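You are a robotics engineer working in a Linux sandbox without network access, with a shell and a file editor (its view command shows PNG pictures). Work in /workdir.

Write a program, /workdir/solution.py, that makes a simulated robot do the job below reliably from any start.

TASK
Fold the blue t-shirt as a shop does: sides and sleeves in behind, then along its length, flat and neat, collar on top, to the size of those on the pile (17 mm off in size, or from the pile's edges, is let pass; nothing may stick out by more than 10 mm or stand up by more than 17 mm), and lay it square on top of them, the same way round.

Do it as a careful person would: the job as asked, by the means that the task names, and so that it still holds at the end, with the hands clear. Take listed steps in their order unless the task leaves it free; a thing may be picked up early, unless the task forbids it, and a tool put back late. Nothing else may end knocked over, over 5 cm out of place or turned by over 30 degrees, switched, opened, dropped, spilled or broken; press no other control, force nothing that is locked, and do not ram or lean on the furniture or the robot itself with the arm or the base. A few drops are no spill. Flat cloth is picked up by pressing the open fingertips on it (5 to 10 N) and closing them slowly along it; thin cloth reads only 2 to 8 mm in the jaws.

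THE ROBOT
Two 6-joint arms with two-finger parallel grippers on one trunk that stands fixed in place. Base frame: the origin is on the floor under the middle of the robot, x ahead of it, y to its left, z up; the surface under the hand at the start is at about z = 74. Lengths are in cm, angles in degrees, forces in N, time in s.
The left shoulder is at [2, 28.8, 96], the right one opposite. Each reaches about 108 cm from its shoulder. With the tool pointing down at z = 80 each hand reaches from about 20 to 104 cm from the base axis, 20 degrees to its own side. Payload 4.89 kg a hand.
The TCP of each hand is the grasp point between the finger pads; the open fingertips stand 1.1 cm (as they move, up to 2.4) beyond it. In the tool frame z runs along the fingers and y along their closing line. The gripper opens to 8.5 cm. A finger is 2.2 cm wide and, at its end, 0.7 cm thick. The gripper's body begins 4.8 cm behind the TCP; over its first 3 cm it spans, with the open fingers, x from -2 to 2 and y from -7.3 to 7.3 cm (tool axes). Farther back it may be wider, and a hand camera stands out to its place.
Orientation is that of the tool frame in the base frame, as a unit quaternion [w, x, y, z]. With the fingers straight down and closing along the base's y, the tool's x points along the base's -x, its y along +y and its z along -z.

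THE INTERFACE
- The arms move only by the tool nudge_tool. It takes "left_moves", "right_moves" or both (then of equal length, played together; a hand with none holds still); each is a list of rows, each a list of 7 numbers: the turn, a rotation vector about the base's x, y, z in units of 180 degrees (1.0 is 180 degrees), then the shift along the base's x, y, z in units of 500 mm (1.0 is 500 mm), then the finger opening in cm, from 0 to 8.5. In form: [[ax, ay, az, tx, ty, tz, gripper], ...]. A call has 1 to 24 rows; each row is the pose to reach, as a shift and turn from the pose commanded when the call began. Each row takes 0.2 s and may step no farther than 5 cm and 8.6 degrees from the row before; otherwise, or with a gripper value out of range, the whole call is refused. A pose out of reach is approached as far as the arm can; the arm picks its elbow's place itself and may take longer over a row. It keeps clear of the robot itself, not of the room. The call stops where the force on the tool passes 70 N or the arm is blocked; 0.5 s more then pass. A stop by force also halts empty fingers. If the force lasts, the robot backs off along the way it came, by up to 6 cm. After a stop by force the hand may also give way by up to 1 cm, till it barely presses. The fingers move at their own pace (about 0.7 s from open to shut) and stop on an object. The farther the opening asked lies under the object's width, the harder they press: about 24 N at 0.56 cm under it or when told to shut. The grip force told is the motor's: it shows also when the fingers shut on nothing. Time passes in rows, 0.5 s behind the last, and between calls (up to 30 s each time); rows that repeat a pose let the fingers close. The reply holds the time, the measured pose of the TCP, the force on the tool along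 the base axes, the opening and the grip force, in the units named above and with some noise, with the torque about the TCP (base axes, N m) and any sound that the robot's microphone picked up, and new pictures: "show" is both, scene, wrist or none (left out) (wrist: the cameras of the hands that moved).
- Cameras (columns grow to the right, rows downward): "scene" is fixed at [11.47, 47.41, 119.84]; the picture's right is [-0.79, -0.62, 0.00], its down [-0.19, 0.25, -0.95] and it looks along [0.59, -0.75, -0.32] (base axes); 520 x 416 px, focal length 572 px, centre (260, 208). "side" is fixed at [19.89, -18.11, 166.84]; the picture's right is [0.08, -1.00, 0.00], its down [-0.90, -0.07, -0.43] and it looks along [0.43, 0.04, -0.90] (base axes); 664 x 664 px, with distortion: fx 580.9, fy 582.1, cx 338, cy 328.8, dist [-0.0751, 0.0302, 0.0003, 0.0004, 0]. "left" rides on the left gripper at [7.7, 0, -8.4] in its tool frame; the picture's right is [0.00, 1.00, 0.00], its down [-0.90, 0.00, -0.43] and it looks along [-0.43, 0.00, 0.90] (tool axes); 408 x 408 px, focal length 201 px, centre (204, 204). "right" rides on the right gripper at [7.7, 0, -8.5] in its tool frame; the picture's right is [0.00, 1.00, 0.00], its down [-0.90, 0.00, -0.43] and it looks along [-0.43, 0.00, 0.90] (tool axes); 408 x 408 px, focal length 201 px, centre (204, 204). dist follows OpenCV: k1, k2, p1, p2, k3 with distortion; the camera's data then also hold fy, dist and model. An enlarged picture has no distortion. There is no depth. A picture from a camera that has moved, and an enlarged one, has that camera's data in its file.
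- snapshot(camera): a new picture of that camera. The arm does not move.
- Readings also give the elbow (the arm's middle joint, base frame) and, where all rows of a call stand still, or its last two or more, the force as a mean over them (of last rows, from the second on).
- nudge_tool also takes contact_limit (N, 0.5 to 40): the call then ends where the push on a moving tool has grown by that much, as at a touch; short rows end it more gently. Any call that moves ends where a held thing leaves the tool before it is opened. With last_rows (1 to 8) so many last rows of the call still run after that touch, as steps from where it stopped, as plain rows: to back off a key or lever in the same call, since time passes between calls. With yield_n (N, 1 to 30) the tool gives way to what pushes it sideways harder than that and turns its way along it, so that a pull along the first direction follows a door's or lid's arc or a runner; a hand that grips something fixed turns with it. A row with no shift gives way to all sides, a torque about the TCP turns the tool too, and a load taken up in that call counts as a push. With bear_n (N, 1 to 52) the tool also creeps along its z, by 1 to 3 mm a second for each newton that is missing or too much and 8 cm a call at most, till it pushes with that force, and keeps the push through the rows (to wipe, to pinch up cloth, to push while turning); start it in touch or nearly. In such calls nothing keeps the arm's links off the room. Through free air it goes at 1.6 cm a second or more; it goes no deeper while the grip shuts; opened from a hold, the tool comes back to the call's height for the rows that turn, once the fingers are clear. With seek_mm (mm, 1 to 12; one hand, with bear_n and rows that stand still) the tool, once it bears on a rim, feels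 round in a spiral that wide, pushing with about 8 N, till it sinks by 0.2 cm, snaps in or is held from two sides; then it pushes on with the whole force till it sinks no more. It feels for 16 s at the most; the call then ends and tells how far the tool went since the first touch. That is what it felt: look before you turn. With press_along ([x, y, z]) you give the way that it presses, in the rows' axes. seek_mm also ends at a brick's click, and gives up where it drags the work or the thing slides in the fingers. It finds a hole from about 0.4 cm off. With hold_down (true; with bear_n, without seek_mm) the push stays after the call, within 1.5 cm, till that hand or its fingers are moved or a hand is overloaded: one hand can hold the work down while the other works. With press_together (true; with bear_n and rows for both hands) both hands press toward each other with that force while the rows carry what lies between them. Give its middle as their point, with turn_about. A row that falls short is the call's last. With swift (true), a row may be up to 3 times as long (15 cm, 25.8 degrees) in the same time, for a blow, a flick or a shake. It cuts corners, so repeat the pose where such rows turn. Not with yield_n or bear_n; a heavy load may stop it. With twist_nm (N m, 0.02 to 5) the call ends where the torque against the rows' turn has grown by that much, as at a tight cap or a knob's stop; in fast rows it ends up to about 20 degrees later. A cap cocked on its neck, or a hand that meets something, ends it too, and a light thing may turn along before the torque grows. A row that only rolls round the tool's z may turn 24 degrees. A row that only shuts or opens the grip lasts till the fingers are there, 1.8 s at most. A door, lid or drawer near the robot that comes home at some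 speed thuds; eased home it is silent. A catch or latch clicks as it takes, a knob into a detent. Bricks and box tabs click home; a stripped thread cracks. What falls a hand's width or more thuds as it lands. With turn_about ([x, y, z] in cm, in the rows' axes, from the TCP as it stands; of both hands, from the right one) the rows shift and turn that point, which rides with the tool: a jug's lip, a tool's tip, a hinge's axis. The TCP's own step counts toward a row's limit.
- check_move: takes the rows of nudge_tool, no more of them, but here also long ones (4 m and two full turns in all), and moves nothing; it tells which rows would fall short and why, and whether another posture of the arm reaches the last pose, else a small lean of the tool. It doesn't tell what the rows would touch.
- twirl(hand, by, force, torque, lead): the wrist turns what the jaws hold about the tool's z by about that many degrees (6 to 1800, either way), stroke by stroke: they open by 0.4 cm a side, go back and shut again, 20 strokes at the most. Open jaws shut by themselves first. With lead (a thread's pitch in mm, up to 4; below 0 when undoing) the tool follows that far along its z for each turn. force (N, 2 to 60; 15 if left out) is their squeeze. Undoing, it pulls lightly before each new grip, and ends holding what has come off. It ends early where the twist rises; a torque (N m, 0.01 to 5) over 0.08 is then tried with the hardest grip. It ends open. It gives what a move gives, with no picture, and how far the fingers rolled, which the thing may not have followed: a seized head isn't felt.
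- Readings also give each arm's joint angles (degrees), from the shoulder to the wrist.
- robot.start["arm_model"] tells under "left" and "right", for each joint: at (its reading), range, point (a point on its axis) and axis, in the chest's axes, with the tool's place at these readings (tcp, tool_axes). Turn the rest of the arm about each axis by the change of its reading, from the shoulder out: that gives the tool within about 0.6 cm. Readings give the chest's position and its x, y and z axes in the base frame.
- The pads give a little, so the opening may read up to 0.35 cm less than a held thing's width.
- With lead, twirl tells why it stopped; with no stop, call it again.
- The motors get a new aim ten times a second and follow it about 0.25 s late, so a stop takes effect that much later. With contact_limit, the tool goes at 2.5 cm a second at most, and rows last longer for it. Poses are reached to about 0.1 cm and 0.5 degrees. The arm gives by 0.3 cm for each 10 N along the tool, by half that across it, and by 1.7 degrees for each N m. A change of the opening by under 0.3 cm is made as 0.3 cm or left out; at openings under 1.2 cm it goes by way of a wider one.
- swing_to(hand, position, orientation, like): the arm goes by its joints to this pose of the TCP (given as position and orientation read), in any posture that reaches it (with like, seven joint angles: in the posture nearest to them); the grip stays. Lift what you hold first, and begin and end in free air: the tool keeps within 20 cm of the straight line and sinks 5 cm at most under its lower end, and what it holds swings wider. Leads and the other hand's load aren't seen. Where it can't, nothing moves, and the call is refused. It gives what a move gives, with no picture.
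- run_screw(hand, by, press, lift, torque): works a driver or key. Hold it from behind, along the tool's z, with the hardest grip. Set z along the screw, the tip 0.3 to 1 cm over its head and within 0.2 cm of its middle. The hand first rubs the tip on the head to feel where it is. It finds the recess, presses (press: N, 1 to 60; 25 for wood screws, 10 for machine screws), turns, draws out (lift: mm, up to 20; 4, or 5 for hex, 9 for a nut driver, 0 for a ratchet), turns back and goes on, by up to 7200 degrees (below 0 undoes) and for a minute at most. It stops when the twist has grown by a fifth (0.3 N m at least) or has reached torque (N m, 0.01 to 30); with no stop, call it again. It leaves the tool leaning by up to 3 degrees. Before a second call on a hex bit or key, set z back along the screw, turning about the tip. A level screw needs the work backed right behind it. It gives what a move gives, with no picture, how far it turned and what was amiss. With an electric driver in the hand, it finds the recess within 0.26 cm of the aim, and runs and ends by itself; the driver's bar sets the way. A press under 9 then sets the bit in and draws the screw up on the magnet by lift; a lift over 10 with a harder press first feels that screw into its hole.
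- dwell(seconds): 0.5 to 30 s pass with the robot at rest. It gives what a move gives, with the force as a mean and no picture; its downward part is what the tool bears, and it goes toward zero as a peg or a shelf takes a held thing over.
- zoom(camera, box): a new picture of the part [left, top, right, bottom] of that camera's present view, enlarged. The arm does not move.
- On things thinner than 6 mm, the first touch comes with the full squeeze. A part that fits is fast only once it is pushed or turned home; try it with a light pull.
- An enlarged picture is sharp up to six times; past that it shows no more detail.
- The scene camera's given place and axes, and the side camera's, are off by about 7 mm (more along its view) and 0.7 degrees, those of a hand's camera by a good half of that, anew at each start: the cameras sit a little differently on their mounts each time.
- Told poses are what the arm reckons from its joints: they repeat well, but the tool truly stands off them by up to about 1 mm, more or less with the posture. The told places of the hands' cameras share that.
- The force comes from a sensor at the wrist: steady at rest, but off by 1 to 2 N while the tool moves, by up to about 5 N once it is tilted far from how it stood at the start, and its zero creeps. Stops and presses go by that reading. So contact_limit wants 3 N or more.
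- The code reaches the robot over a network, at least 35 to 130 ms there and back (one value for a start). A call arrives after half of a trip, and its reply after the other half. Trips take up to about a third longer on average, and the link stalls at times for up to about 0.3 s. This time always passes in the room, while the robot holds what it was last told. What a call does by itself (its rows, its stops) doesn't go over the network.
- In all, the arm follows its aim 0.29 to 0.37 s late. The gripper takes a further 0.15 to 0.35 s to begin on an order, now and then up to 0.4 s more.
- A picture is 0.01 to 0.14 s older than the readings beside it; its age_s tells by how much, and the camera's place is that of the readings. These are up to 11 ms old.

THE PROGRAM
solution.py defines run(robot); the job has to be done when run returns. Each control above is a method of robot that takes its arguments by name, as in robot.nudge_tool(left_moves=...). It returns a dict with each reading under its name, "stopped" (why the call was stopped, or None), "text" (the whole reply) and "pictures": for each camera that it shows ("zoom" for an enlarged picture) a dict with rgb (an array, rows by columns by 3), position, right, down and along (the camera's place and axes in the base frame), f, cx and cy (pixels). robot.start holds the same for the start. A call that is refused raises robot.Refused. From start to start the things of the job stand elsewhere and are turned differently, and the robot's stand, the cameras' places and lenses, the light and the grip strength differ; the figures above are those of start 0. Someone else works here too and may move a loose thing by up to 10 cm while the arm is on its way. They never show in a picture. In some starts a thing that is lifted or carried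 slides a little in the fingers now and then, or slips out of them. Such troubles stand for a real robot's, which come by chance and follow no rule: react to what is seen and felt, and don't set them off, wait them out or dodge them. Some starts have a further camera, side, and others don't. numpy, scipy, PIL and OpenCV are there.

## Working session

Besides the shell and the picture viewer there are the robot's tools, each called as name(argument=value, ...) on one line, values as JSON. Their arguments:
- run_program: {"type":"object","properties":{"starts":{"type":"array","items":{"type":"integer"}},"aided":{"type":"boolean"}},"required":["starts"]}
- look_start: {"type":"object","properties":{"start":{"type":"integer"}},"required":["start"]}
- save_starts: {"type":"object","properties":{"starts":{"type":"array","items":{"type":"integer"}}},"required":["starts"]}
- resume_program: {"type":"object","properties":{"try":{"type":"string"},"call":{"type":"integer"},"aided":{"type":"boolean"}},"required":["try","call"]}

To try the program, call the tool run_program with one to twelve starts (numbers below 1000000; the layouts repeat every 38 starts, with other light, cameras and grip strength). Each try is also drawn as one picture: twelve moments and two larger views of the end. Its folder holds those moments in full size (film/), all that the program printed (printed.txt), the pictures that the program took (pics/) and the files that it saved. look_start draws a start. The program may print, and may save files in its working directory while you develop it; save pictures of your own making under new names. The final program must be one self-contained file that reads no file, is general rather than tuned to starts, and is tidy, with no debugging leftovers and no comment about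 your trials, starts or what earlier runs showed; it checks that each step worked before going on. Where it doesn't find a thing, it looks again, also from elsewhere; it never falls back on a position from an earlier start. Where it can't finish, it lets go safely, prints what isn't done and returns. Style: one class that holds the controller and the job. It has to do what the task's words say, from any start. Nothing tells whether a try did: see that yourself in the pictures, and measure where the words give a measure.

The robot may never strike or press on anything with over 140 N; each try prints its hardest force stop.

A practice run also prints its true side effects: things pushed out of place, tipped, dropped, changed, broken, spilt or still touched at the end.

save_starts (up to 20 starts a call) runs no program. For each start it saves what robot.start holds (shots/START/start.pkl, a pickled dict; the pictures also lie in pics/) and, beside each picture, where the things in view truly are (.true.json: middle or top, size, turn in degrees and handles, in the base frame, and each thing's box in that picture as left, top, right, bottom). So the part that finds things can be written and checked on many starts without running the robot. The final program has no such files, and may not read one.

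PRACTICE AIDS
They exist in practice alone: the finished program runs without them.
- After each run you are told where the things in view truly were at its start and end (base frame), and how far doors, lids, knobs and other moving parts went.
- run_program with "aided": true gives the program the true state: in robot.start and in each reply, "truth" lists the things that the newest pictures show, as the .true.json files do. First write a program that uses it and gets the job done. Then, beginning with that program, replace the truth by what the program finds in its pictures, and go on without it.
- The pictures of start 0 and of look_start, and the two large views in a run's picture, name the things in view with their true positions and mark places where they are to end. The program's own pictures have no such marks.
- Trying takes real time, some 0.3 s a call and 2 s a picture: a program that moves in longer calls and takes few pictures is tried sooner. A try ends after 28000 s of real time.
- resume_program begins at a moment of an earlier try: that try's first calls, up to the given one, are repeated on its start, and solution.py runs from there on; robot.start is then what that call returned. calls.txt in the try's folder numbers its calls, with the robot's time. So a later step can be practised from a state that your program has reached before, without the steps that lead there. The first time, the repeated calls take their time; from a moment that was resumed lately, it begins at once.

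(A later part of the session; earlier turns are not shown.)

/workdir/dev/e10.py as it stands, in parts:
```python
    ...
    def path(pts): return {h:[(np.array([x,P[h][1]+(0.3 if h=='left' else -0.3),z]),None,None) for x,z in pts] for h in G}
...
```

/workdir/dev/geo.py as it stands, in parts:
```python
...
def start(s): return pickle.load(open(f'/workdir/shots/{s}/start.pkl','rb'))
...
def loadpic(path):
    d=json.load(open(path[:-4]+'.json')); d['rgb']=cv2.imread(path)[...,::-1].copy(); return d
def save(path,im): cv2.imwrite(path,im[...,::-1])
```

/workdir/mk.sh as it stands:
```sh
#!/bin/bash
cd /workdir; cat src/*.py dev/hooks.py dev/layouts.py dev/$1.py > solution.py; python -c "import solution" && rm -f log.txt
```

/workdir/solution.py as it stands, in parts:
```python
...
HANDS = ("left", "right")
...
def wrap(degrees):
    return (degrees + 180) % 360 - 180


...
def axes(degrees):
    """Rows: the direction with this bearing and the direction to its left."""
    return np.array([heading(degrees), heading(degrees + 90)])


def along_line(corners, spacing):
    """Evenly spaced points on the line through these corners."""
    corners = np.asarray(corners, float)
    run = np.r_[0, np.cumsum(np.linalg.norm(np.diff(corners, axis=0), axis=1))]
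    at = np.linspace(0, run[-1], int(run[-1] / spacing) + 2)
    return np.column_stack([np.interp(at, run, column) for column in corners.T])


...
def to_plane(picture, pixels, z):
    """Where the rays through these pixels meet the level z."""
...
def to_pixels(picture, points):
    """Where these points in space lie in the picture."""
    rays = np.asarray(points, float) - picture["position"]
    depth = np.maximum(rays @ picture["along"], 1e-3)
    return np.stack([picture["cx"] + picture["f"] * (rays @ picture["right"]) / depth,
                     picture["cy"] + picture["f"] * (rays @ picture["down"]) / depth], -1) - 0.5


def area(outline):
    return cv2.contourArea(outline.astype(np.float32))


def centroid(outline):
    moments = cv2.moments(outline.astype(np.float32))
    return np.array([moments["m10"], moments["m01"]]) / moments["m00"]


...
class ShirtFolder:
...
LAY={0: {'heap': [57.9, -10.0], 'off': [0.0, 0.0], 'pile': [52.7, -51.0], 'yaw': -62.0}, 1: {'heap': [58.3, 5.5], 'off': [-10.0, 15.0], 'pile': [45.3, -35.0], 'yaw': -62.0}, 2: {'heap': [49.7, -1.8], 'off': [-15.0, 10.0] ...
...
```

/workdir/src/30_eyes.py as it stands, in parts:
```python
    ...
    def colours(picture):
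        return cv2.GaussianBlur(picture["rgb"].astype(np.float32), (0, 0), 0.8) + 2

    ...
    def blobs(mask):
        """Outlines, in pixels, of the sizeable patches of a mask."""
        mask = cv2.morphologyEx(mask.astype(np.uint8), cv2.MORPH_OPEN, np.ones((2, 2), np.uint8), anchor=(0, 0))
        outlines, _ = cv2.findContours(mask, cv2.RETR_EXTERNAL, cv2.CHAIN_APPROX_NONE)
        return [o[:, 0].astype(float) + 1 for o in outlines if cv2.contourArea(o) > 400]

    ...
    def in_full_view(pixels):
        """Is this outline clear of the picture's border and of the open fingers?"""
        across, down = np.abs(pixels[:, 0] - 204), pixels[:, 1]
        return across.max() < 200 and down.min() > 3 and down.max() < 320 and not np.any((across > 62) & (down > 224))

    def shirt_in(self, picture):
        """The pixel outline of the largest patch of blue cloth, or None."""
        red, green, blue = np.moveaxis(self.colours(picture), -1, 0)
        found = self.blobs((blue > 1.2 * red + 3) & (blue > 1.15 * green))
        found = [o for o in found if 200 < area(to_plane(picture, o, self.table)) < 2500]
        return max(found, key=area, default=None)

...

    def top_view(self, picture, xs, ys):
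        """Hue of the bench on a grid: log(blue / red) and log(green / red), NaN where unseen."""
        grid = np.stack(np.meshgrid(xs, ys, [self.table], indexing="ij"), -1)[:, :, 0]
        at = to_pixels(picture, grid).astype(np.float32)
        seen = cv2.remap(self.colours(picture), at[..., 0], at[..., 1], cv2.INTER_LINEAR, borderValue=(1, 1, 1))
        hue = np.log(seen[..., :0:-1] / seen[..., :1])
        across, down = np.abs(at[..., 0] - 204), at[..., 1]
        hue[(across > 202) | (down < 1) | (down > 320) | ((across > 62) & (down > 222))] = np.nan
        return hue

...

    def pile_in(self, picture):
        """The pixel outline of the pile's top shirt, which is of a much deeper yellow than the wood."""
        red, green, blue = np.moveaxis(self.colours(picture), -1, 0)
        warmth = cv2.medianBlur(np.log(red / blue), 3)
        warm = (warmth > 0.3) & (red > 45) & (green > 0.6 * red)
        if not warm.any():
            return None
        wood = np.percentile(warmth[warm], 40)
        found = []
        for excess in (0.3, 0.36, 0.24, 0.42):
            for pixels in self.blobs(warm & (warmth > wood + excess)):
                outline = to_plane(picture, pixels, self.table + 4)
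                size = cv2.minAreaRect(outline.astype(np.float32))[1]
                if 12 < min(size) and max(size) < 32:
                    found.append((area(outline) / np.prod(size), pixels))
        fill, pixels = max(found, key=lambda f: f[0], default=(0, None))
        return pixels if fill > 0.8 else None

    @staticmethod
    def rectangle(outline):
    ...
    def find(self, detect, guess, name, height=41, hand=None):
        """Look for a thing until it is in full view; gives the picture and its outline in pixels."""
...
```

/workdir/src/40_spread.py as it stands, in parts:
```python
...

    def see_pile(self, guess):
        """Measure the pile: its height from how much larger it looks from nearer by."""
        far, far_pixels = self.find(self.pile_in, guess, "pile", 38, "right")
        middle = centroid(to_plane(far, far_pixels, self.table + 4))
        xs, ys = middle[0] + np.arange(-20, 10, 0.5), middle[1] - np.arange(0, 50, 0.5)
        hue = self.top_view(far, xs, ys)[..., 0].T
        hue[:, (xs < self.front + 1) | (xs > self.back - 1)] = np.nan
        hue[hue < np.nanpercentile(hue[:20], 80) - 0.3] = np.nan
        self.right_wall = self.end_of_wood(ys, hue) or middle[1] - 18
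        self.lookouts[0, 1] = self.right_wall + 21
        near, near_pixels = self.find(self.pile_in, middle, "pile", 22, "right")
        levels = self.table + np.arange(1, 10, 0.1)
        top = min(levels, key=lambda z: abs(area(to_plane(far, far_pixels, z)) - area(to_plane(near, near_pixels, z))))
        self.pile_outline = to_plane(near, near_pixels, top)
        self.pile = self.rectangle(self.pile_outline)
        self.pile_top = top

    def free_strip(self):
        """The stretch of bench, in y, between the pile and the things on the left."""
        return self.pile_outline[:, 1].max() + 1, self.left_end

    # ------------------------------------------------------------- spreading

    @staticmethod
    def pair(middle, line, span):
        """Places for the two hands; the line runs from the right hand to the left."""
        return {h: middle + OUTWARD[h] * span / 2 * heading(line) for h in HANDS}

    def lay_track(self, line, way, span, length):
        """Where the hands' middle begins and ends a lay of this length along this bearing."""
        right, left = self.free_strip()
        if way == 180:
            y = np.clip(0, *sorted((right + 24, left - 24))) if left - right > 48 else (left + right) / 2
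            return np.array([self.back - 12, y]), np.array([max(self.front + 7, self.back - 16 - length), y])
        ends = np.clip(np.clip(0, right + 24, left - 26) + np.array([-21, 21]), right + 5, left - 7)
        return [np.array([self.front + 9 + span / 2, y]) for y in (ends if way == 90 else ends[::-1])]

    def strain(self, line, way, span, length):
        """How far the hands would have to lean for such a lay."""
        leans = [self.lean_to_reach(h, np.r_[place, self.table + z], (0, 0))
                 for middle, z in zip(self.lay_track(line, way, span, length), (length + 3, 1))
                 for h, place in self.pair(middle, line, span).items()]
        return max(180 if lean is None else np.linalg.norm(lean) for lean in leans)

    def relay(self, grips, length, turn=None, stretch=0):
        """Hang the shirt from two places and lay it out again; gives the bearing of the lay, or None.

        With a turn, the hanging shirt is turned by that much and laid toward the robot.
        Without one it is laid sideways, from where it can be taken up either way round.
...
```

```bash
cd /workdir; cat runs/018_start16/log.txt | cut -c1-170; ls runs/018_start16/pics runs/018_start9/pics; cat dev/mont.py; cat dev/geo.py
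```

```text
[1] nudg survey t=1 |l [61.4, 26.5, 110.4] F0 w8.51 g0 |r [69.6, -27.4, 110.4] F1 w8.51 g0
[2] nudg look<find t=4 |l [52.0, 24.0, 108.5] F0 w8.51 g0 |r [58.4, -5.0, 117.5] F1 w8.51 g0
[3] snap look<find t=0
    T [[40.4, -1.6, 74.1], [39.6, 5.1, 74.1], [39.0, 9.2, 74.5], [42.1, -9.6, 74.1]] [43.6, 10.3, 74.1] 81.3 0.24
[4] nudg look<find t=6 |l [39.8, 0.4, 120.4] F0 w8.51 g0 |r [39.9, -28.6, 108.4] F1 w8.51 g0
[5] snap look<find t=0
    T [[40.4, -1.6, 74.1], [39.6, 5.1, 74.1], [39.0, 9.2, 74.5], [42.1, -9.6, 74.1]] [43.6, 10.3, 74.1] 81.3 0.24
[6] nudg look<survey t=8 |l [24.4, 5.7, 119.4] F0 w8.51 g0 |r [24.0, -23.4, 108.4] F1 w8.51 g0
[7] snap look<survey t=0
    T [[40.4, -1.6, 74.1], [39.6, 5.1, 74.1], [39.0, 9.2, 74.5], [42.1, -9.6, 74.1]] [43.6, 10.3, 74.1] 81.3 0.24
[8] nudg look<find t=10 |l [27.8, 5.5, 108.6] F0 w8.51 g0 |r [28.8, -23.5, 114.5] F1 w8.51 g0
[9] snap look<find t=0
    T [[40.4, -1.6, 74.1], [39.6, 5.1, 74.1], [39.0, 9.2, 74.5], [42.1, -9.6, 74.1]] [43.6, 10.3, 74.1] 81.3 0.24
[10] nudg look<find t=12 |l [27.8, -19.6, 108.3] F0 w8.51 g0 |r [28.5, -48.5, 114.4] F1 w8.51 g0
[11] snap look<find t=0
    T [[40.4, -1.6, 74.1], [39.6, 5.1, 74.1], [39.0, 9.2, 74.5], [42.1, -9.6, 74.1]] [43.6, 10.3, 74.1] 81.3 0.24
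[12] nudg look<find t=13 |l [27.7, -11.6, 108.5] F1 w8.51 g0 |r [28.2, -40.7, 117.4] F2 w8.51 g0
[13] snap look<find t=0
    T [[40.4, -1.6, 74.1], [39.6, 5.1, 74.1], [39.0, 9.2, 74.5], [42.1, -9.6, 74.1]] [43.6, 10.3, 74.1] 81.3 0.24
[14] nudg look<find t=15 |l [27.8, -11.8, 108.5] F0 w8.51 g0 |r [30.9, -40.7, 98.5] F2 w8.51 g0
[15] snap look<find t=0
    T [[40.4, -1.6, 74.1], [39.6, 5.1, 74.1], [39.0, 9.2, 74.5], [42.1, -9.6, 74.1]] [43.6, 10.3, 74.1] 81.3 0.24
  > bench 18.28 47.78 42.49 -64.81 [-15.0, 10.0] pile [55.24, -40.59] -29.5 22.04 19.37 75.0 [53.5, -40.9] -28.0
[16] nudg look<find t=17 |l [28.2, 0.6, 117.4] F0 w8.51 g0 |r [27.8, -28.4, 108.4] F1 w8.51 g0
[17] snap look<find t=0
    T [[40.4, -1.6, 74.1], [39.6, 5.1, 74.1], [39.0, 9.2, 74.5], [42.1, -9.6, 74.1]] [43.6, 10.3, 74.1] 81.3 0.24
runs/018_start16/pics:
000_left.json
000_left.png
000_right.json
000_right.png
000_scene.json
000_scene.png
000_side.json
000_side.png
003_right.json
003_right.png
006_left.json
006_left.png
008_left.json
008_left.png
010_right.json
010_right.png
013_right.json
013_right.png
015_right.json
015_right.png
017_right.json
017_right.png
020_left.json
020_left.png

runs/018_start9/pics:
000_left.json
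000_left.png
000_right.json
000_right.png
000_scene.json
000_scene.png
000_side.json
000_side.png
003_right.json
003_right.png
005_right.json
005_right.png
008_right.json
008_right.png
010_right.json
010_right.png
013_right.json
013_right.png
import sys,cv2,numpy as np,glob,os
# usage: mont.py out cols size files...
out,cols,size=sys.argv[1],int(sys.argv[2]),int(sys.argv[3]); fs=sys.argv[4:]
ims=[]
for f in fs:
    a=cv2.imread(f); k=size/max(a.shape[:2]); a=cv2.resize(a,None,fx=k,fy=k,interpolation=cv2.INTER_AREA if k<1 else cv2.INTER_CUBIC)
    cv2.putText(a,os.path.basename(f)[:-4],(4,16),0,0.55,(0,255,255),1,cv2.LINE_AA); ims.append(a)
H=max(a.shape[0] for a in ims); W=max(a.shape[1] for a in ims)
ims=[np.pad(a,((0,H-a.shape[0]),(0,W-a.shape[1]),(0,0))) for a in ims]
while len(ims)%cols: ims.append(np.zeros_like(ims[0]))
cv2.imwrite(out,np.vstack([np.hstack(ims[i:i+cols]) for i in range(0,len(ims),cols)]))
import numpy as np, cv2, pickle, json, glob
def project(cam,P):
    P=np.asarray(P,float)-np.asarray(cam['position'])
    z=P@np.asarray(cam['along']); x=P@np.asarray(cam['right'])/z; y=P@np.asarray(cam['down'])/z
    if cam.get('dist') is not None:
        k1,k2,p1,p2,k3=cam['dist']; r2=x*x+y*y; g=1+k1*r2+k2*r2**2+k3*r2**3
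        x,y=x*g+2*p1*x*y+p2*(r2+2*x*x), y*g+p1*(r2+2*y*y)+2*p2*x*y
    u=cam['cx']+cam['f']*x; v=cam['cy']+cam.get('fy',cam['f'])*y
    u=np.where(z>0,u,-1e4)
    return np.stack([u,v],-1)
def ortho(cam,x0,x1,y0,y1,z=74,res=0.2):
    xs=np.arange(x1,x0,-res); ys=np.arange(y1,y0,-res)
    X,Y=np.meshgrid(xs,ys,indexing='ij')
    uv=project(cam,np.stack([X,Y,np.full_like(X,z)],-1)).astype(np.float32)-0.5
    return cv2.remap(cam['rgb'],uv[...,0],uv[...,1],cv2.INTER_LINEAR)
def grid(im,x0,x1,y0,y1,res,step=10):
    im=im.copy(); ov=im.copy()
    for x in np.arange(np.ceil(x0/step)*step,x1,step):
        r=int((x1-x)/res); cv2.line(ov,(0,r),(im.shape[1],r),(255,255,255),1); cv2.putText(im,str(int(x)),(2,r-2),0,0.45,(255,255,0),1); cv2.putText(ov,str(int(x)),(2,r-2),0,0.45,(255,255,0),1)
    for y in np.arange(np.ceil(y0/step)*step,y1,step):
        c=int((y1-y)/res); cv2.line(ov,(c,0),(c,im.shape[0]),(255,255,255),1); cv2.putText(im,str(int(y)),(c+2,12),0,0.45,(255,255,0),1); cv2.putText(ov,str(int(y)),(c+2,12),0,0.45,(255,255,0),1)
    return cv2.addWeighted(im,0.75,ov,0.25,0)
def start(s): return pickle.load(open(f'/workdir/shots/{s}/start.pkl','rb'))
def truth(s):
    things={}
    for f in glob.glob(f'/workdir/shots/{s}/pics/*.true.json'):
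        for t in json.load(open(f))['things']: things[t['name']]=t
    return things
def loadpic(path):
    d=json.load(open(path[:-4]+'.json')); d['rgb']=cv2.imread(path)[...,::-1].copy(); return d
def save(path,im): cv2.imwrite(path,im[...,::-1])
```

```bash
cd /workdir; python dev/mont.py out/a.png 4 408 runs/018_start16/pics/008_left.png runs/018_start9/pics/005_right.png runs/018_start16/pics/017_right.png runs/018_start32/pics/01[01]_right.png runs/018_start13/pics/01[0-3]_right.png runs/018_start21/pics/01[01]_right.png
```

```text
(no output)
```

View /workdir/out/a.png

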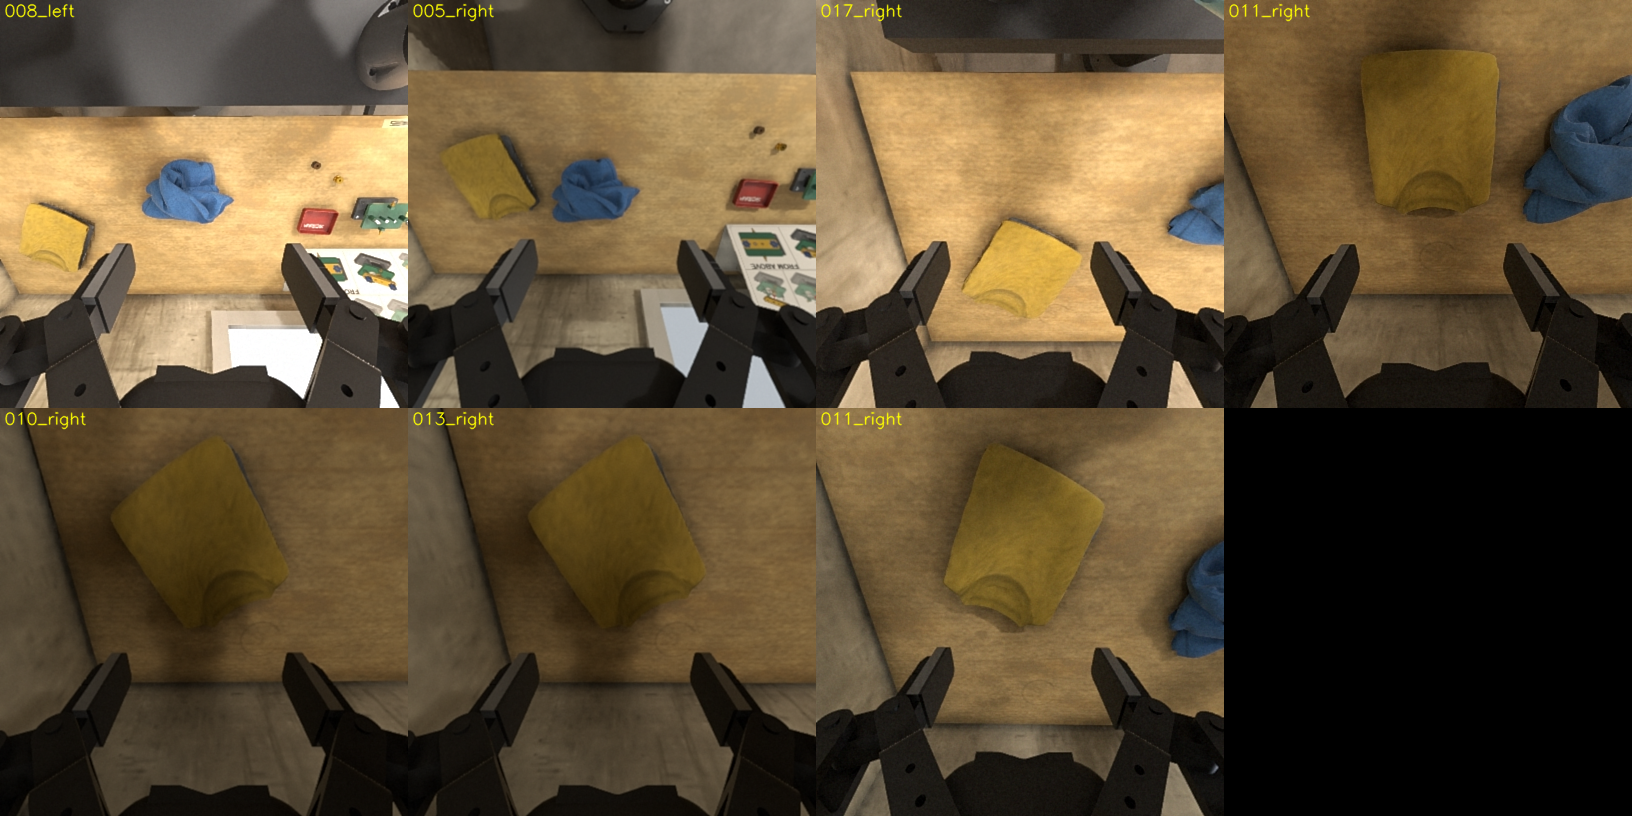

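```bash
cd /workdir; python - <<'E'
import re
p='src/30_eyes.py'; s=open(p).read()
a=s.index('    def top_view'); b=s.index('    def pile_in')
s=s[:a]+'''    def sample(self, picture, places, z):
        """The colours at these places on the level z, NaN where the picture doesn't show them."""
        at = to_pixels(picture, np.concatenate([places, np.full((*places.shape[:2], 1), z)], -1)).astype(np.float32)
        seen = cv2.remap(self.colours(picture), at[..., 0], at[..., 1], cv2.INTER_LINEAR)
        across, down = np.abs(at[..., 0] - 204), at[..., 1]
        seen[(across > 202) | (down < 1) | (down > 330) | ((across > 62) & (down > 222))] = np.nan
        return seen

    def top_view(self, picture, xs, ys):
        """Hue of the bench on a grid: log(blue / red) and log(green / red), NaN where unseen."""
        seen = self.sample(picture, np.stack(np.meshgrid(xs, ys, indexing="ij"), -1), self.table)
        hue = np.log(seen[..., :0:-1] / seen[..., :1])
        hue[seen[..., 0] > 250] = -0.55, -0.25
        return hue

    @staticmethod
    def end_of_wood(places, hue):
        """The first of these places at which the wood's warm hue gives way to a greyer one."""
        seen = np.count_nonzero(np.isfinite(hue), axis=1) > 5
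        level = np.nanmedian(hue[seen], axis=1)
        steps = np.array([np.median(level[i:i + 4]) - np.median(level[i - 7:i - 1]) for i in range(7, len(level) - 2)])
        if len(steps) == 0 or steps.max() < 0.1:
            return None
        return places[seen][8 + np.argmax(steps > min(0.2, 0.7 * steps.max()))]

    def bench_in(self, picture, heap):
        """The bench's front edge, its back wall and the nearest thing left of the heap."""
        middle = centroid(heap)
        xs, ys = middle[0] + np.arange(-55, 55, 0.5), middle[1] + np.arange(-16, 55, 0.5)
        hue = self.top_view(picture, xs, ys)
        hue[cv2.dilate((hue[..., 0] > 0.3).astype(np.uint8), np.ones((7, 7), np.uint8)) > 0] = np.nan
        strip = hue[:, ys < middle[1] + 20, 0]
        nearer, farther = xs < middle[0], xs > middle[0] + 12
        front = self.end_of_wood(xs[nearer][::-1], strip[nearer][::-1])
        back = self.end_of_wood(xs[farther], strip[farther])
        if front is None or back is None or back - front < 55:
            return None
        beside = ys > heap[:, 1].max() + 3
        hue = hue[(xs > front + 2) & (xs < back - 6)][:, beside]
        foreign = (np.abs(hue - np.nanmedian(hue, axis=(0, 1))) > 0.3).any(axis=-1)
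        taken = (np.count_nonzero(foreign, axis=0) > 3) | np.isnan(hue[..., 0]).all(axis=0)
        return front, back, ys[beside][np.argmax(taken) if taken.any() else -1]

'''+s[b:]
a=s.index('    @staticmethod\n    def rectangle'); b=s.index('    @staticmethod\n    def fit_body')
s=s[:a]+'''    @staticmethod
    def rectangle(outline, toward=0):
        """Middle, bearing (the one nearer to toward), length and width of a folded shirt's outline."""
        points = along_line(np.r_[outline, outline[:1]], 0.2)

        def extent(degrees):
            return np.diff(np.percentile(points @ axes(degrees).T, [4, 96], axis=0), axis=0)

        way = min(np.arange(0, 90, 0.5), key=lambda degrees: extent(degrees).prod())
        way += 90 * np.argmax(extent(way))
        way = toward + wrap(2 * (way - toward)) / 2
        low, high = np.percentile(points @ axes(way).T, [1, 99], axis=0)
        return (low + high) / 2 @ axes(way), way, *(high - low)

    def collar_bearing(self, picture, box, z):
        """Toward which end of a folded shirt the collar lies: its seams show as lines across the middle."""
        middle, way, length, _ = box
        lines = []
        for end in (way, way + 180):
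            local = np.stack(np.meshgrid(length / 2 - np.arange(1.5, 8, 0.15), np.arange(-2, 2, 0.2)), -1)
            profile = np.log(self.sample(picture, middle + local @ axes(end), z)[..., 0]).mean(axis=0)
            lines.append(np.abs(profile[8:] - 2 * profile[4:-4] + profile[:-8]).mean())
        return wrap(way + 180 * np.argmax(lines))

'''+s[b:]
open(p,'w').write(s)
p='src/40_spread.py'; s=open(p).read()
a=s.index('    def see_pile'); b=s.index('    def free_strip')
s=s[:a]+'''    def see_pile(self, guess):
        """Find the pile and the wall beside it, and take the pile's height from two views of it."""
        picture, pixels = self.find(self.pile_in, guess, "pile", 38, "right")
        middle = centroid(to_plane(picture, pixels, self.table + 3))
        xs, ys = middle[0] + np.arange(-20, 10, 0.5), middle[1] - np.arange(0, 50, 0.5)
        hue = self.top_view(picture, xs, ys)[..., 0].T
        hue[:, (xs < self.front + 1) | (xs > self.back - 1)] = np.nan
        hue[hue < np.nanpercentile(hue[:20], 80) - 0.3] = np.nan
        self.right_wall = self.end_of_wood(ys, hue) or middle[1] - 18
        self.lookouts[0, 1] = self.right_wall + 21
        views = [self.find(self.pile_in, middle + (0, aside), "pile", 25, "right") for aside in (14, 0)]
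        self.pile_level = min(self.table + np.arange(1, 10, 0.1), key=lambda z: np.linalg.norm(
            centroid(to_plane(*views[0], z)) - centroid(to_plane(*views[1], z))))
        self.measure_pile(*views[1])

    def measure_pile(self, picture, pixels):
        self.pile_outline = to_plane(picture, pixels, self.pile_level)
        box = self.rectangle(self.pile_outline)
        self.pile = self.rectangle(self.pile_outline, self.collar_bearing(picture, box, self.pile_level + 1))

'''+s[b:]
open(p,'w').write(s)
E
./mk.sh x2
cat > dev/t6.py <<'E'
import sys,re,glob; sys.path[:0]=['/workdir','/workdir/dev']
import os; os.chdir('/tmp')
from solution import *; from geo import *
f=ShirtFolder.__new__(ShirtFolder); f.table=74.
for d in sorted(glob.glob('/workdir/runs/018_start*')):
    s=int(d.split('start')[1]); L=LAY[s%38]
    ps=sorted(p for p in glob.glob(d+'/pics/*.png') if '000_' not in p)
    out=[]
    for p in ps:
        P=loadpic(p); px=f.shirt_in(P)
        if px is not None and P['position'][2]>127 and abs(P['position'][0]-L['heap'][0]+21)<4:
            b=f.bench_in(P,to_plane(P,px,74.5)); out.append(None if b is None else np.round(np.array(b)-[L['off'][0],L['off'][0],L['off'][1]],1).tolist())
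        px=f.pile_in(P)
        if px is not None and f.in_full_view(px):
            o=to_plane(P,px,77.1); box=f.rectangle(o); w=f.collar_bearing(P,box,78.1)
            out.append(('p',round(P['position'][2]),*np.round([*(box[0]-L['pile']),wrap(w-L['yaw']-90),box[2],box[3]],1).tolist()))
    print(s,out)
E
python dev/t6.py
```

```text
0 [[33.0, 95.5, 24.8], ('p', 123, -0.3, -0.7, 2.0, 22.1, 18.1), ('p', 107, -0.3, -0.3, -0.5, 22.2, 18.5)]
13 [[33.2, 95.2, 24.3], ('p', 123, 0.2, -0.5, 2.0, 22.6, 18.0), ('p', 107, 0.9, -1.4, 4.5, 22.5, 21.9)]
16 [[33.4, 95.4, 25.4], ('p', 126, -0.0, -0.0, 2.0, 22.2, 18.8), ('p', 107, -0.4, 0.3, -1.5, 20.4, 18.0)]
2 [[33.3, 93.8, 24.2], ('p', 123, 0.4, 0.1, 2.5, 21.8, 17.6), ('p', 107, 0.7, 0.2, 3.5, 21.9, 18.1)]
21 [[33.3, 94.8, 25.0], ('p', 128, -0.6, 0.9, 0.5, 20.4, 16.9), ('p', 123, -0.2, 0.5, 1.5, 21.0, 17.1), ('p', 107, -0.1, 0.6, 0.5, 21.8, 17.9)]
23 [('p', 126, -0.5, -0.2, 1.5, 21.3, 17.2), [32.6, 93.6, 23.8], ('p', 123, -0.3, -0.4, 2.5, 21.8, 18.4), ('p', 107, 0.1, 0.2, 0.0, 22.1, 18.2)]
30 [('p', 126, -0.5, -0.4, 1.5, 21.9, 18.1), [33.3, 94.3, 23.8], ('p', 128, -0.7, -0.0, 2.5, 20.4, 17.7), ('p', 123, -0.5, -0.3, 0.5, 21.3, 17.9), ('p', 107, -0.2, -0.4, 2.0, 21.8, 18.5)]
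32 [('p', 126, 0.1, -0.7, 2.0, 21.6, 17.6), [33.7, 96.2, 24.3], ('p', 128, 0.1, -0.5, 0.5, 20.8, 17.0), ('p', 123, -0.3, -0.2, 1.0, 22.6, 18.1), ('p', 107, -0.3, 0.0, 1.0, 22.3, 18.2), ('p', 126, 0.2, -0.7, 1.0, 21.8, 17.8)]
9 [('p', 126, -0.4, -0.7, 2.0, 21.3, 17.4), [33.1, 94.1, 23.5], ('p', 128, -0.7, -0.9, 2.0, 21.6, 18.2), ('p', 123, -0.7, -0.6, 1.0, 21.6, 17.5), ('p', 107, -0.5, -0.5, 1.0, 21.4, 17.4), ('p', 126, -0.6, -0.7, 3.0, 20.8, 17.1)]
```

```bash
cd /workdir; cat > dev/t7.py <<'E'
import sys,re,glob; sys.path[:0]=['/workdir','/workdir/dev']
import os; os.chdir('/tmp')
from solution import *; from geo import *
f=ShirtFolder.__new__(ShirtFolder); f.table=74.
ims=[]
for d in sorted(glob.glob('/workdir/runs/018_start*')):
    s=int(d.split('start')[1]); L=LAY[s%38]
    for p in sorted(p for p in glob.glob(d+'/pics/*.png') if '000_' not in p):
        P=loadpic(p)
        if P['position'][2]>110: continue
        loc=np.stack(np.meshgrid(np.arange(16,-16,-.15),np.arange(14,-14,-.15),indexing='ij'),-1)
        c=f.sample(P,np.array(L['pile'])+loc@axes(L['yaw']+90),77.1)
        l=np.log(c); rb=l[...,0]-l[...,2]; rg=l[...,0]-l[...,1]; gb=l[...,1]-l[...,2]
        def n(a,k): return np.repeat(np.nan_to_num(np.clip(128+k*(a-np.nanmedian(a[90:120,80:110])),0,255))[...,None],3,-1)
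        ims.append(np.vstack([np.nan_to_num(c),n(rb,200),n(rg,800),n(gb-1.5*rg,200)]).astype(np.uint8))
        break
save('/workdir/out/a.png',np.hstack(ims))
E
python dev/t7.py
```

```text
(no output)
```

View /workdir/out/a.png

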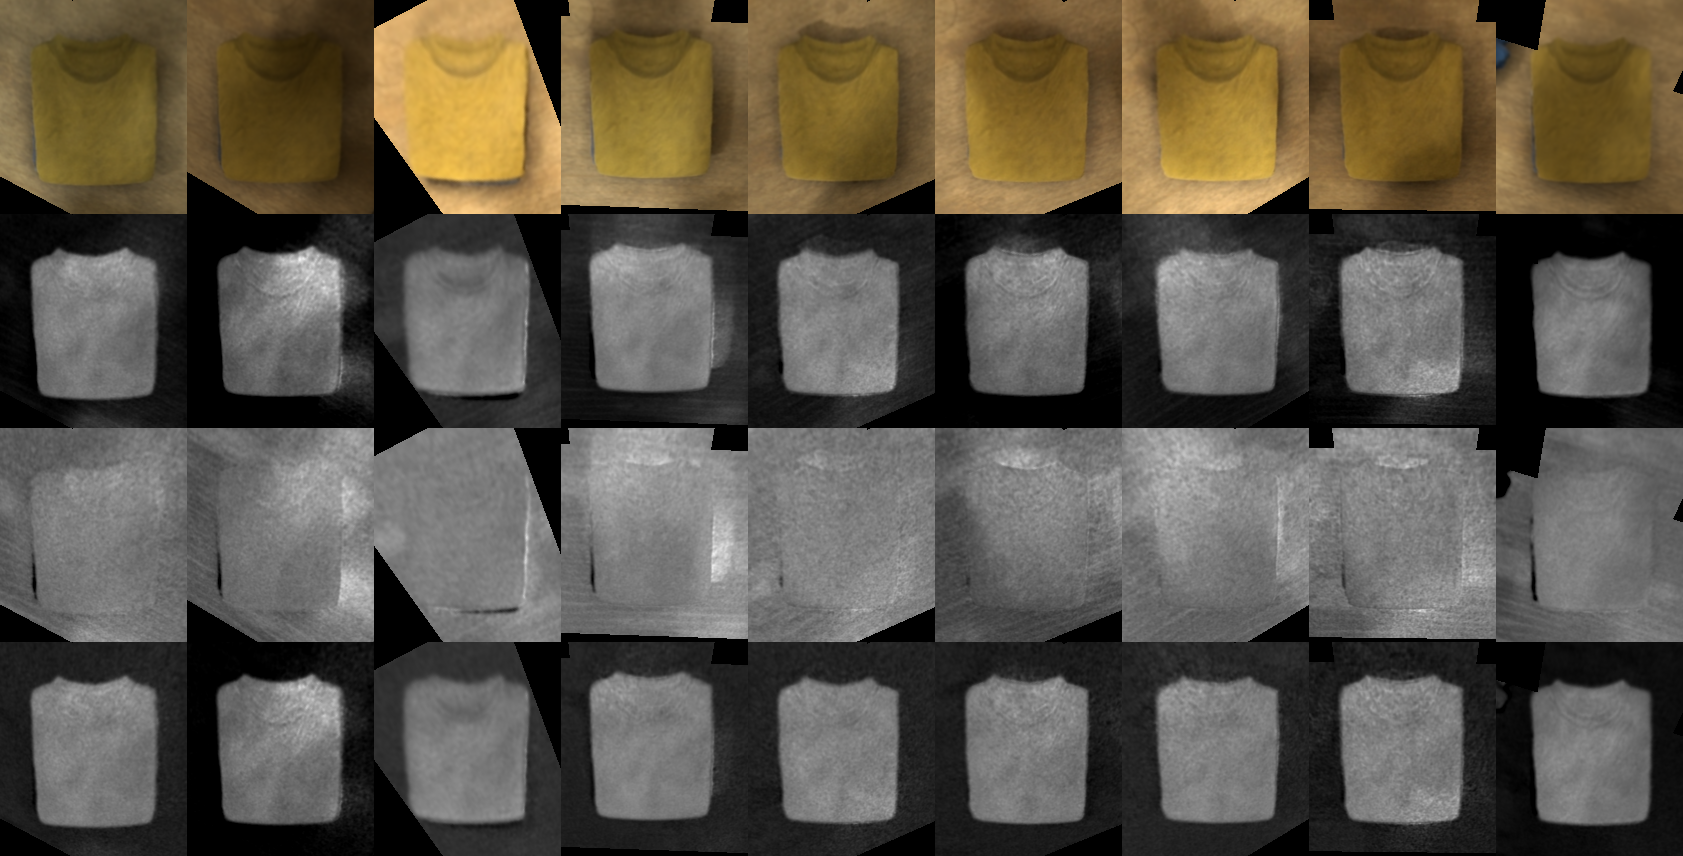

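```bash
cd /workdir; python - <<'E'
p='src/30_eyes.py'; s=open(p).read()
a=s.index('    def pile_in'); b=s.index('    @staticmethod\n    def rectangle')
s=s[:a]+'''    def pile_in(self, picture):
        """The pixel outline of the pile's top shirt, which is of a much deeper yellow than the wood."""
        red, green, blue = np.moveaxis(self.colours(picture), -1, 0)
        yellow = cv2.medianBlur(np.log(green / blue) - 1.5 * np.log(red / green), 3)
        warm = (red > 1.3 * blue) & (red > 30) & (red > 0.9 * green)
        if np.count_nonzero(warm) < 2000:
            return None
        wood = np.percentile(yellow[warm], 35)
        deep = warm & (yellow > wood + 0.22)
        if not deep.any():
            return None
        for pixels in self.blobs(warm & (yellow > 0.58 * wood + 0.42 * np.median(yellow[deep]))):
            outline = to_plane(picture, pixels, self.table + 3)
            size = cv2.minAreaRect(outline.astype(np.float32))[1]
            if 12 < min(size) and max(size) < 32 and area(outline) > 0.8 * np.prod(size):
                return pixels
        return None

'''+s[b:]
open(p,'w').write(s)
E
./mk.sh x2; python dev/t6.py
cat > dev/t8.py <<'E'
import sys,re,glob; sys.path[:0]=['/workdir','/workdir/dev']
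import os; os.chdir('/tmp')
from solution import *; from geo import *
f=ShirtFolder.__new__(ShirtFolder); f.table=74.
R=[];miss=[]
for s in range(40):
    st=start(s); L=LAY[s%38]
    for h in HANDS:
        P=st['pictures'][h]
        c=np.array(L['pile'])+np.array([(1,1),(1,-1),(-1,1),(-1,-1)])*(11.5,9.5)@axes(L['yaw']+90)
        vis=f.in_full_view(to_pixels(P,np.c_[c,[77]*4]))
        px=f.pile_in(P)
        if px is None:
            if vis: miss.append((s,h))
            continue
        if not f.in_full_view(px): continue
        o=to_plane(P,px,77.1); box=f.rectangle(o); w=f.collar_bearing(P,box,78.1)
        R.append([*((box[0]-L['pile'])@axes(L['yaw']+90).T),wrap(w-L['yaw']-90),box[2],box[3]])
R=np.array(R); print(len(R),miss); print(R.mean(0).round(2),R.std(0).round(2),R.min(0).round(1),R.max(0).round(1))
E
python dev/t8.py
```

```text
0 [[33.0, 95.5, 24.8], ('p', 123, -0.3, -0.6, 1.5, 22.3, 18.4), ('p', 107, -0.3, -0.4, 1.0, 22.6, 19.0)]
13 [[33.2, 95.2, 24.3], ('p', 123, 0.1, -0.3, 0.5, 22.4, 18.3), ('p', 107, 0.1, -0.3, 1.0, 22.5, 19.5), ('p', 107, 0.2, -0.5, 2.0, 22.5, 19.8)]
16 [[33.4, 95.4, 25.4], ('p', 126, 0.0, 0.1, 0.5, 22.2, 18.7), ('p', 107, 0.2, 0.4, -2.0, 22.3, 18.9)]
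2 [[33.3, 93.8, 24.2], ('p', 123, 0.4, 0.2, 1.5, 22.1, 18.0), ('p', 107, 0.5, 0.3, 2.0, 22.3, 18.4)]
21 [[33.3, 94.8, 25.0], ('p', 123, -0.0, 0.5, 0.5, 21.8, 17.9), ('p', 107, -0.1, 0.6, 0.0, 21.8, 18.1)]
23 [('p', 126, -0.5, -0.1, 1.0, 22.1, 18.3), [32.6, 93.6, 23.8], ('p', 123, -0.3, -0.1, 1.0, 22.0, 18.3), ('p', 107, 0.0, 0.3, -1.0, 22.2, 18.5)]
30 [('p', 126, -0.6, -0.5, 1.5, 22.0, 18.2), [33.3, 94.3, 23.8], ('p', 123, -0.5, -0.3, 0.5, 21.9, 18.2), ('p', 107, -0.3, -0.3, 2.0, 22.0, 18.4)]
32 [('p', 126, 0.1, -0.6, 0.0, 22.1, 18.4), [33.7, 96.2, 24.3], ('p', 128, 0.1, -0.7, 2.0, 22.2, 18.4), ('p', 123, -0.1, -0.3, 3.0, 22.9, 18.4), ('p', 107, -0.2, 0.0, 1.5, 22.4, 18.5), ('p', 126, 0.1, -0.6, 2.0, 22.1, 18.3)]
9 [('p', 126, -0.4, -0.7, 2.5, 21.9, 18.2), [33.1, 94.1, 23.5], ('p', 128, -0.6, -0.8, 2.0, 21.9, 18.3), ('p', 123, -0.5, -0.6, 1.5, 21.9, 17.8), ('p', 107, -0.5, -0.5, 1.0, 21.5, 17.8), ('p', 126, -0.5, -0.8, 2.5, 21.8, 18.2)]
14 []
[-0.24 -0.27  1.68 22.1  18.24] [0.19 0.21 0.55 0.35 0.33] [-0.5 -0.6  1.  21.5 17.4] [ 0.   0.1  2.5 23.  18.8]
```

run_program(starts=[0,9,13,21,30,32,2,23,16], aided=true)

```text
start 0: the program ran to its end; ended at 16 s after 11 calls; force stops 0; side effects: none; picture: runs/019_start0/film.png
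truly, at the start (base frame, cm): blue t-shirt middle [57.9, -10.0, 76.6], its own corners (two of the hem, then the upper outer ends) [[59.6, -10.8, 74.1], [56.6, -4.8, 74.1], [54.7, -1.1, 74.5], [64.0, -17.8, 74.1]], the middle of its top edge [58.6, 1.5, 74.1], 24% lying open; folded yellow t-shirt middle [52.7, -51.0, 77.1], turned -62.0 degrees; folded grey t-shirt middle [53.4, -50.6, 75.0], turned -64.0 degrees; worn drive wheel middle [45.5, 25.0, 74.8], turned -90.0 degrees; scrap tray middle [62.5, 29.0, 75.1], turned -94.0 degrees; new drive wheel middle [49.5, 32.0, 74.8], turned -90.0 degrees
truly, at the end (base frame, cm): blue t-shirt middle [57.9, -10.0, 76.6], its own corners (two of the hem, then the upper outer ends) [[59.6, -10.8, 74.1], [56.6, -4.8, 74.1], [54.7, -1.1, 74.5], [64.0, -17.8, 74.1]], the middle of its top edge [58.6, 1.5, 74.1], 24% lying open; folded yellow t-shirt middle [52.7, -51.0, 77.1], turned -62.0 degrees; folded grey t-shirt middle [53.4, -50.6, 75.0], turned -64.0 degrees
EXC AttributeError("'Dev' object has no attribute 'pile_top'")

start 9: the program ran to its end; ended at 14 s after 11 calls; force stops 0; side effects: none; picture: runs/019_start9/film.png
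truly, at the start (base frame, cm): blue t-shirt middle [78.4, -12.8, 76.6], its own corners (two of the hem, then the upper outer ends) [[80.0, -13.8, 74.1], [77.8, -7.5, 74.1], [76.3, -3.5, 74.5], [83.5, -21.3, 74.1]], the middle of its top edge [80.5, -1.5, 74.1], 24% lying open; folded yellow t-shirt middle [74.0, -38.9, 77.1], turned -73.0 degrees; folded grey t-shirt middle [74.9, -37.8, 75.0], turned -75.0 degrees; worn drive wheel middle [60.5, 30.0, 74.8], turned -90.0 degrees; new drive wheel middle [64.5, 37.0, 74.8], turned -90.0 degrees; scrap tray middle [77.5, 34.0, 75.1], turned -94.0 degrees
truly, at the end (base frame, cm): blue t-shirt middle [78.4, -12.8, 76.6], its own corners (two of the hem, then the upper outer ends) [[80.0, -13.8, 74.1], [77.8, -7.5, 74.1], [76.3, -3.5, 74.5], [83.5, -21.3, 74.1]], the middle of its top edge [80.5, -1.5, 74.1], 24% lying open; folded yellow t-shirt middle [74.0, -38.9, 77.1], turned -73.0 degrees; folded grey t-shirt middle [74.9, -37.8, 75.0], turned -75.0 degrees
EXC AttributeError("'Dev' object has no attribute 'pile_top'")

start 13: the program ran to its end; ended at 14 s after 11 calls; force stops 0; side effects: none; picture: runs/019_start13/film.png
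truly, at the start (base frame, cm): blue t-shirt middle [57.0, 1.3, 76.6], its own corners (two of the hem, then the upper outer ends) [[58.7, 0.6, 74.1], [55.5, 6.4, 74.1], [53.4, 10.1, 74.5], [63.4, -6.2, 74.1]], the middle of its top edge [57.3, 12.8, 74.1], 24% lying open; folded yellow t-shirt middle [67.6, -42.6, 77.1], turned -59.0 degrees; folded grey t-shirt middle [68.2, -42.1, 75.0], turned -62.0 degrees; worn drive wheel middle [45.5, 35.0, 74.8], turned -90.0 degrees; scrap tray middle [62.5, 39.0, 75.1], turned -94.0 degrees; new drive wheel middle [49.5, 42.0, 74.8], turned -90.0 degrees
truly, at the end (base frame, cm): blue t-shirt middle [57.0, 1.3, 76.6], its own corners (two of the hem, then the upper outer ends) [[58.7, 0.6, 74.1], [55.5, 6.4, 74.1], [53.4, 10.1, 74.5], [63.4, -6.2, 74.1]], the middle of its top edge [57.3, 12.8, 74.1], 24% lying open; folded yellow t-shirt middle [67.6, -42.6, 77.1], turned -59.0 degrees; folded grey t-shirt middle [68.2, -42.1, 75.0], turned -62.0 degrees
EXC AttributeError("'Dev' object has no attribute 'pile_top'")

start 21: the program ran to its end; ended at 14 s after 11 calls; force stops 0; side effects: none; picture: runs/019_start21/film.png
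truly, at the start (base frame, cm): blue t-shirt middle [65.0, -35.5, 76.6], its own corners (two of the hem, then the upper outer ends) [[66.9, -35.5, 74.1], [61.6, -31.4, 74.1], [58.2, -28.8, 74.5], [73.8, -39.9, 74.1]], the middle of its top edge [60.7, -24.8, 74.1], 24% lying open; worn drive wheel middle [50.5, 0.0, 74.8], turned -90.0 degrees; new drive wheel middle [54.5, 7.0, 74.8], turned -90.0 degrees; scrap tray middle [67.5, 4.0, 75.1], turned -94.0 degrees; folded yellow t-shirt middle [58.1, -71.7, 77.1], turned -114.0 degrees; folded grey t-shirt middle [59.0, -71.3, 75.0], turned -117.0 degrees; extruder leaflet middle [87.9, 20.0, 87.3], turned -90.0 degrees
truly, at the end (base frame, cm): blue t-shirt middle [65.0, -35.5, 76.6], its own corners (two of the hem, then the upper outer ends) [[66.9, -35.5, 74.1], [61.6, -31.4, 74.1], [58.2, -28.8, 74.5], [73.8, -39.9, 74.1]], the middle of its top edge [60.7, -24.8, 74.1], 24% lying open; folded yellow t-shirt middle [58.1, -71.7, 77.1], turned -114.0 degrees; folded grey t-shirt middle [59.0, -71.3, 75.0], turned -117.0 degrees
EXC AttributeError("'Dev' object has no attribute 'pile_top'")

start 30: the program ran to its end; ended at 14 s after 11 calls; force stops 0; side effects: none; picture: runs/019_start30/film.png
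truly, at the start (base frame, cm): blue t-shirt middle [57.7, -11.0, 76.6], its own corners (two of the hem, then the upper outer ends) [[59.5, -11.5, 74.1], [55.6, -6.1, 74.1], [53.0, -2.8, 74.5], [65.0, -17.6, 74.1]], the middle of its top edge [56.4, 0.4, 74.1], 24% lying open; folded yellow t-shirt middle [55.1, -45.8, 77.1], turned -121.0 degrees; folded grey t-shirt middle [55.9, -45.6, 75.0], turned -124.0 degrees; scrap tray middle [52.5, 34.0, 75.1], turned -94.0 degrees; worn drive wheel middle [35.5, 30.0, 74.8], turned -90.0 degrees; new drive wheel middle [39.5, 37.0, 74.8], turned -90.0 degrees
truly, at the end (base frame, cm): blue t-shirt middle [57.7, -11.0, 76.6], its own corners (two of the hem, then the upper outer ends) [[59.5, -11.5, 74.1], [55.6, -6.1, 74.1], [53.0, -2.8, 74.5], [65.0, -17.6, 74.1]], the middle of its top edge [56.4, 0.4, 74.1], 24% lying open; folded yellow t-shirt middle [55.1, -45.8, 77.1], turned -121.0 degrees; folded grey t-shirt middle [55.9, -45.6, 75.0], turned -124.0 degrees
EXC AttributeError("'Dev' object has no attribute 'pile_top'")

start 32: the program ran to its end; ended at 15 s after 11 calls; force stops 0; side effects: none; picture: runs/019_start32/film.png
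truly, at the start (base frame, cm): blue t-shirt middle [48.9, -23.3, 76.6], its own corners (two of the hem, then the upper outer ends) [[50.8, -23.7, 74.1], [46.6, -18.5, 74.1], [44.0, -15.2, 74.5], [56.5, -29.6, 74.1]], the middle of its top edge [47.3, -11.9, 74.1], 24% lying open; folded yellow t-shirt middle [46.4, -48.9, 77.1], turned -89.0 degrees; folded grey t-shirt middle [47.4, -48.5, 75.0], turned -92.0 degrees; scrap tray middle [47.5, 24.0, 75.1], turned -94.0 degrees; extruder leaflet middle [67.9, 40.0, 87.3], turned -90.0 degrees; worn drive wheel middle [30.5, 20.0, 74.8], turned -90.0 degrees; new drive wheel middle [34.5, 27.0, 74.8], turned -90.0 degrees
truly, at the end (base frame, cm): blue t-shirt middle [48.9, -23.3, 76.6], its own corners (two of the hem, then the upper outer ends) [[50.8, -23.7, 74.1], [46.6, -18.5, 74.1], [44.0, -15.2, 74.5], [56.5, -29.6, 74.1]], the middle of its top edge [47.3, -11.9, 74.1], 24% lying open; folded yellow t-shirt middle [46.4, -48.9, 77.1], turned -89.0 degrees; folded grey t-shirt middle [47.4, -48.5, 75.0], turned -92.0 degrees
EXC AttributeError("'Dev' object has no attribute 'pile_top'")

start 2: the program ran to its end; ended at 14 s after 11 calls; force stops 0; side effects: none; picture: runs/019_start2/film.png
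truly, at the start (base frame, cm): blue t-shirt middle [49.7, -1.8, 76.6], its own corners (two of the hem, then the upper outer ends) [[51.6, -1.6, 74.1], [46.1, 2.2, 74.1], [42.6, 4.5, 74.5], [58.8, -5.6, 74.1]], the middle of its top edge [44.8, 8.7, 74.1], 24% lying open; folded yellow t-shirt middle [54.2, -45.6, 77.1], turned -88.0 degrees; folded grey t-shirt middle [55.2, -45.1, 75.0], turned -91.0 degrees; scrap tray middle [47.5, 39.0, 75.1], turned -94.0 degrees; worn drive wheel middle [30.5, 35.0, 74.8], turned -90.0 degrees; new drive wheel middle [34.5, 42.0, 74.8], turned -90.0 degrees
truly, at the end (base frame, cm): blue t-shirt middle [49.7, -1.8, 76.6], its own corners (two of the hem, then the upper outer ends) [[51.6, -1.6, 74.1], [46.1, 2.2, 74.1], [42.6, 4.5, 74.5], [58.8, -5.6, 74.1]], the middle of its top edge [44.8, 8.7, 74.1], 24% lying open; folded yellow t-shirt middle [54.2, -45.6, 77.1], turned -88.0 degrees; folded grey t-shirt middle [55.2, -45.1, 75.0], turned -91.0 degrees
EXC AttributeError("'Dev' object has no attribute 'pile_top'")

start 23: the program ran to its end; ended at 13 s after 11 calls; force stops 0; side effects: none; picture: runs/019_start23/film.png
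truly, at the start (base frame, cm): blue t-shirt middle [75.7, -2.8, 76.6], its own corners (two of the hem, then the upper outer ends) [[77.4, -3.7, 74.1], [74.8, 2.5, 74.1], [73.1, 6.3, 74.5], [81.3, -10.9, 74.1]], the middle of its top edge [77.2, 8.6, 74.1], 24% lying open; worn drive wheel middle [60.5, 40.0, 74.8], turned -90.0 degrees; folded yellow t-shirt middle [78.0, -35.7, 77.1], turned -112.0 degrees; folded grey t-shirt middle [78.9, -35.3, 75.0], turned -115.0 degrees; new drive wheel middle [64.5, 47.0, 74.8], turned -90.0 degrees; scrap tray middle [77.5, 44.0, 75.1], turned -94.0 degrees
truly, at the end (base frame, cm): blue t-shirt middle [75.7, -2.8, 76.6], its own corners (two of the hem, then the upper outer ends) [[77.4, -3.7, 74.1], [74.8, 2.5, 74.1], [73.1, 6.3, 74.5], [81.3, -10.9, 74.1]], the middle of its top edge [77.2, 8.6, 74.1], 24% lying open; folded yellow t-shirt middle [78.0, -35.7, 77.1], turned -112.0 degrees; folded grey t-shirt middle [78.9, -35.3, 75.0], turned -115.0 degrees
EXC AttributeError("'Dev' object has no attribute 'pile_top'")

start 16: the program ran to its end; ended at 15 s after 13 calls; force stops 0; side effects: none; picture: runs/019_start16/film.png
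truly, at the start (base frame, cm): blue t-shirt middle [39.0, -0.3, 76.6], its own corners (two of the hem, then the upper outer ends) [[40.4, -1.6, 74.1], [39.6, 5.1, 74.1], [39.0, 9.2, 74.5], [42.1, -9.6, 74.1]], the middle of its top edge [43.6, 10.3, 74.1], 24% lying open; folded yellow t-shirt middle [53.5, -40.9, 77.1], turned -118.0 degrees; folded grey t-shirt middle [54.4, -40.5, 75.0], turned -121.0 degrees; scrap tray middle [47.5, 39.0, 75.1], turned -94.0 degrees; extruder leaflet middle [67.9, 55.0, 87.3], turned -90.0 degrees
truly, at the end (base frame, cm): blue t-shirt middle [39.0, -0.3, 76.6], its own corners (two of the hem, then the upper outer ends) [[40.4, -1.6, 74.1], [39.6, 5.1, 74.1], [39.0, 9.2, 74.5], [42.1, -9.6, 74.1]], the middle of its top edge [43.6, 10.3, 74.1], 24% lying open; folded yellow t-shirt middle [53.5, -40.9, 77.1], turned -118.0 degrees; folded grey t-shirt middle [54.4, -40.5, 75.0], turned -121.0 degrees
EXC AttributeError("'Dev' object has no attribute 'pile_top'")
```

```bash
cd /workdir; for s in 0 9 13 21 30 32 2 23 16; do echo == $s; grep -h -e "  >" -e '!' -e Error runs/019_start$s/log.txt | cut -c1-200; done
```

```text
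== 0
AttributeError: 'Dev' object has no attribute 'pile_top'. Did you mean: 'pile_in'?
== 9
AttributeError: 'Dev' object has no attribute 'pile_top'. Did you mean: 'pile_in'?
== 13
AttributeError: 'Dev' object has no attribute 'pile_top'. Did you mean: 'pile_in'?
== 21
AttributeError: 'Dev' object has no attribute 'pile_top'. Did you mean: 'pile_in'?
== 30
AttributeError: 'Dev' object has no attribute 'pile_top'. Did you mean: 'pile_in'?
== 32
AttributeError: 'Dev' object has no attribute 'pile_top'. Did you mean: 'pile_in'?
== 2
AttributeError: 'Dev' object has no attribute 'pile_top'. Did you mean: 'pile_in'?
== 23
AttributeError: 'Dev' object has no attribute 'pile_top'. Did you mean: 'pile_in'?
== 16
AttributeError: 'Dev' object has no attribute 'pile_top'. Did you mean: 'pile_in'?
```

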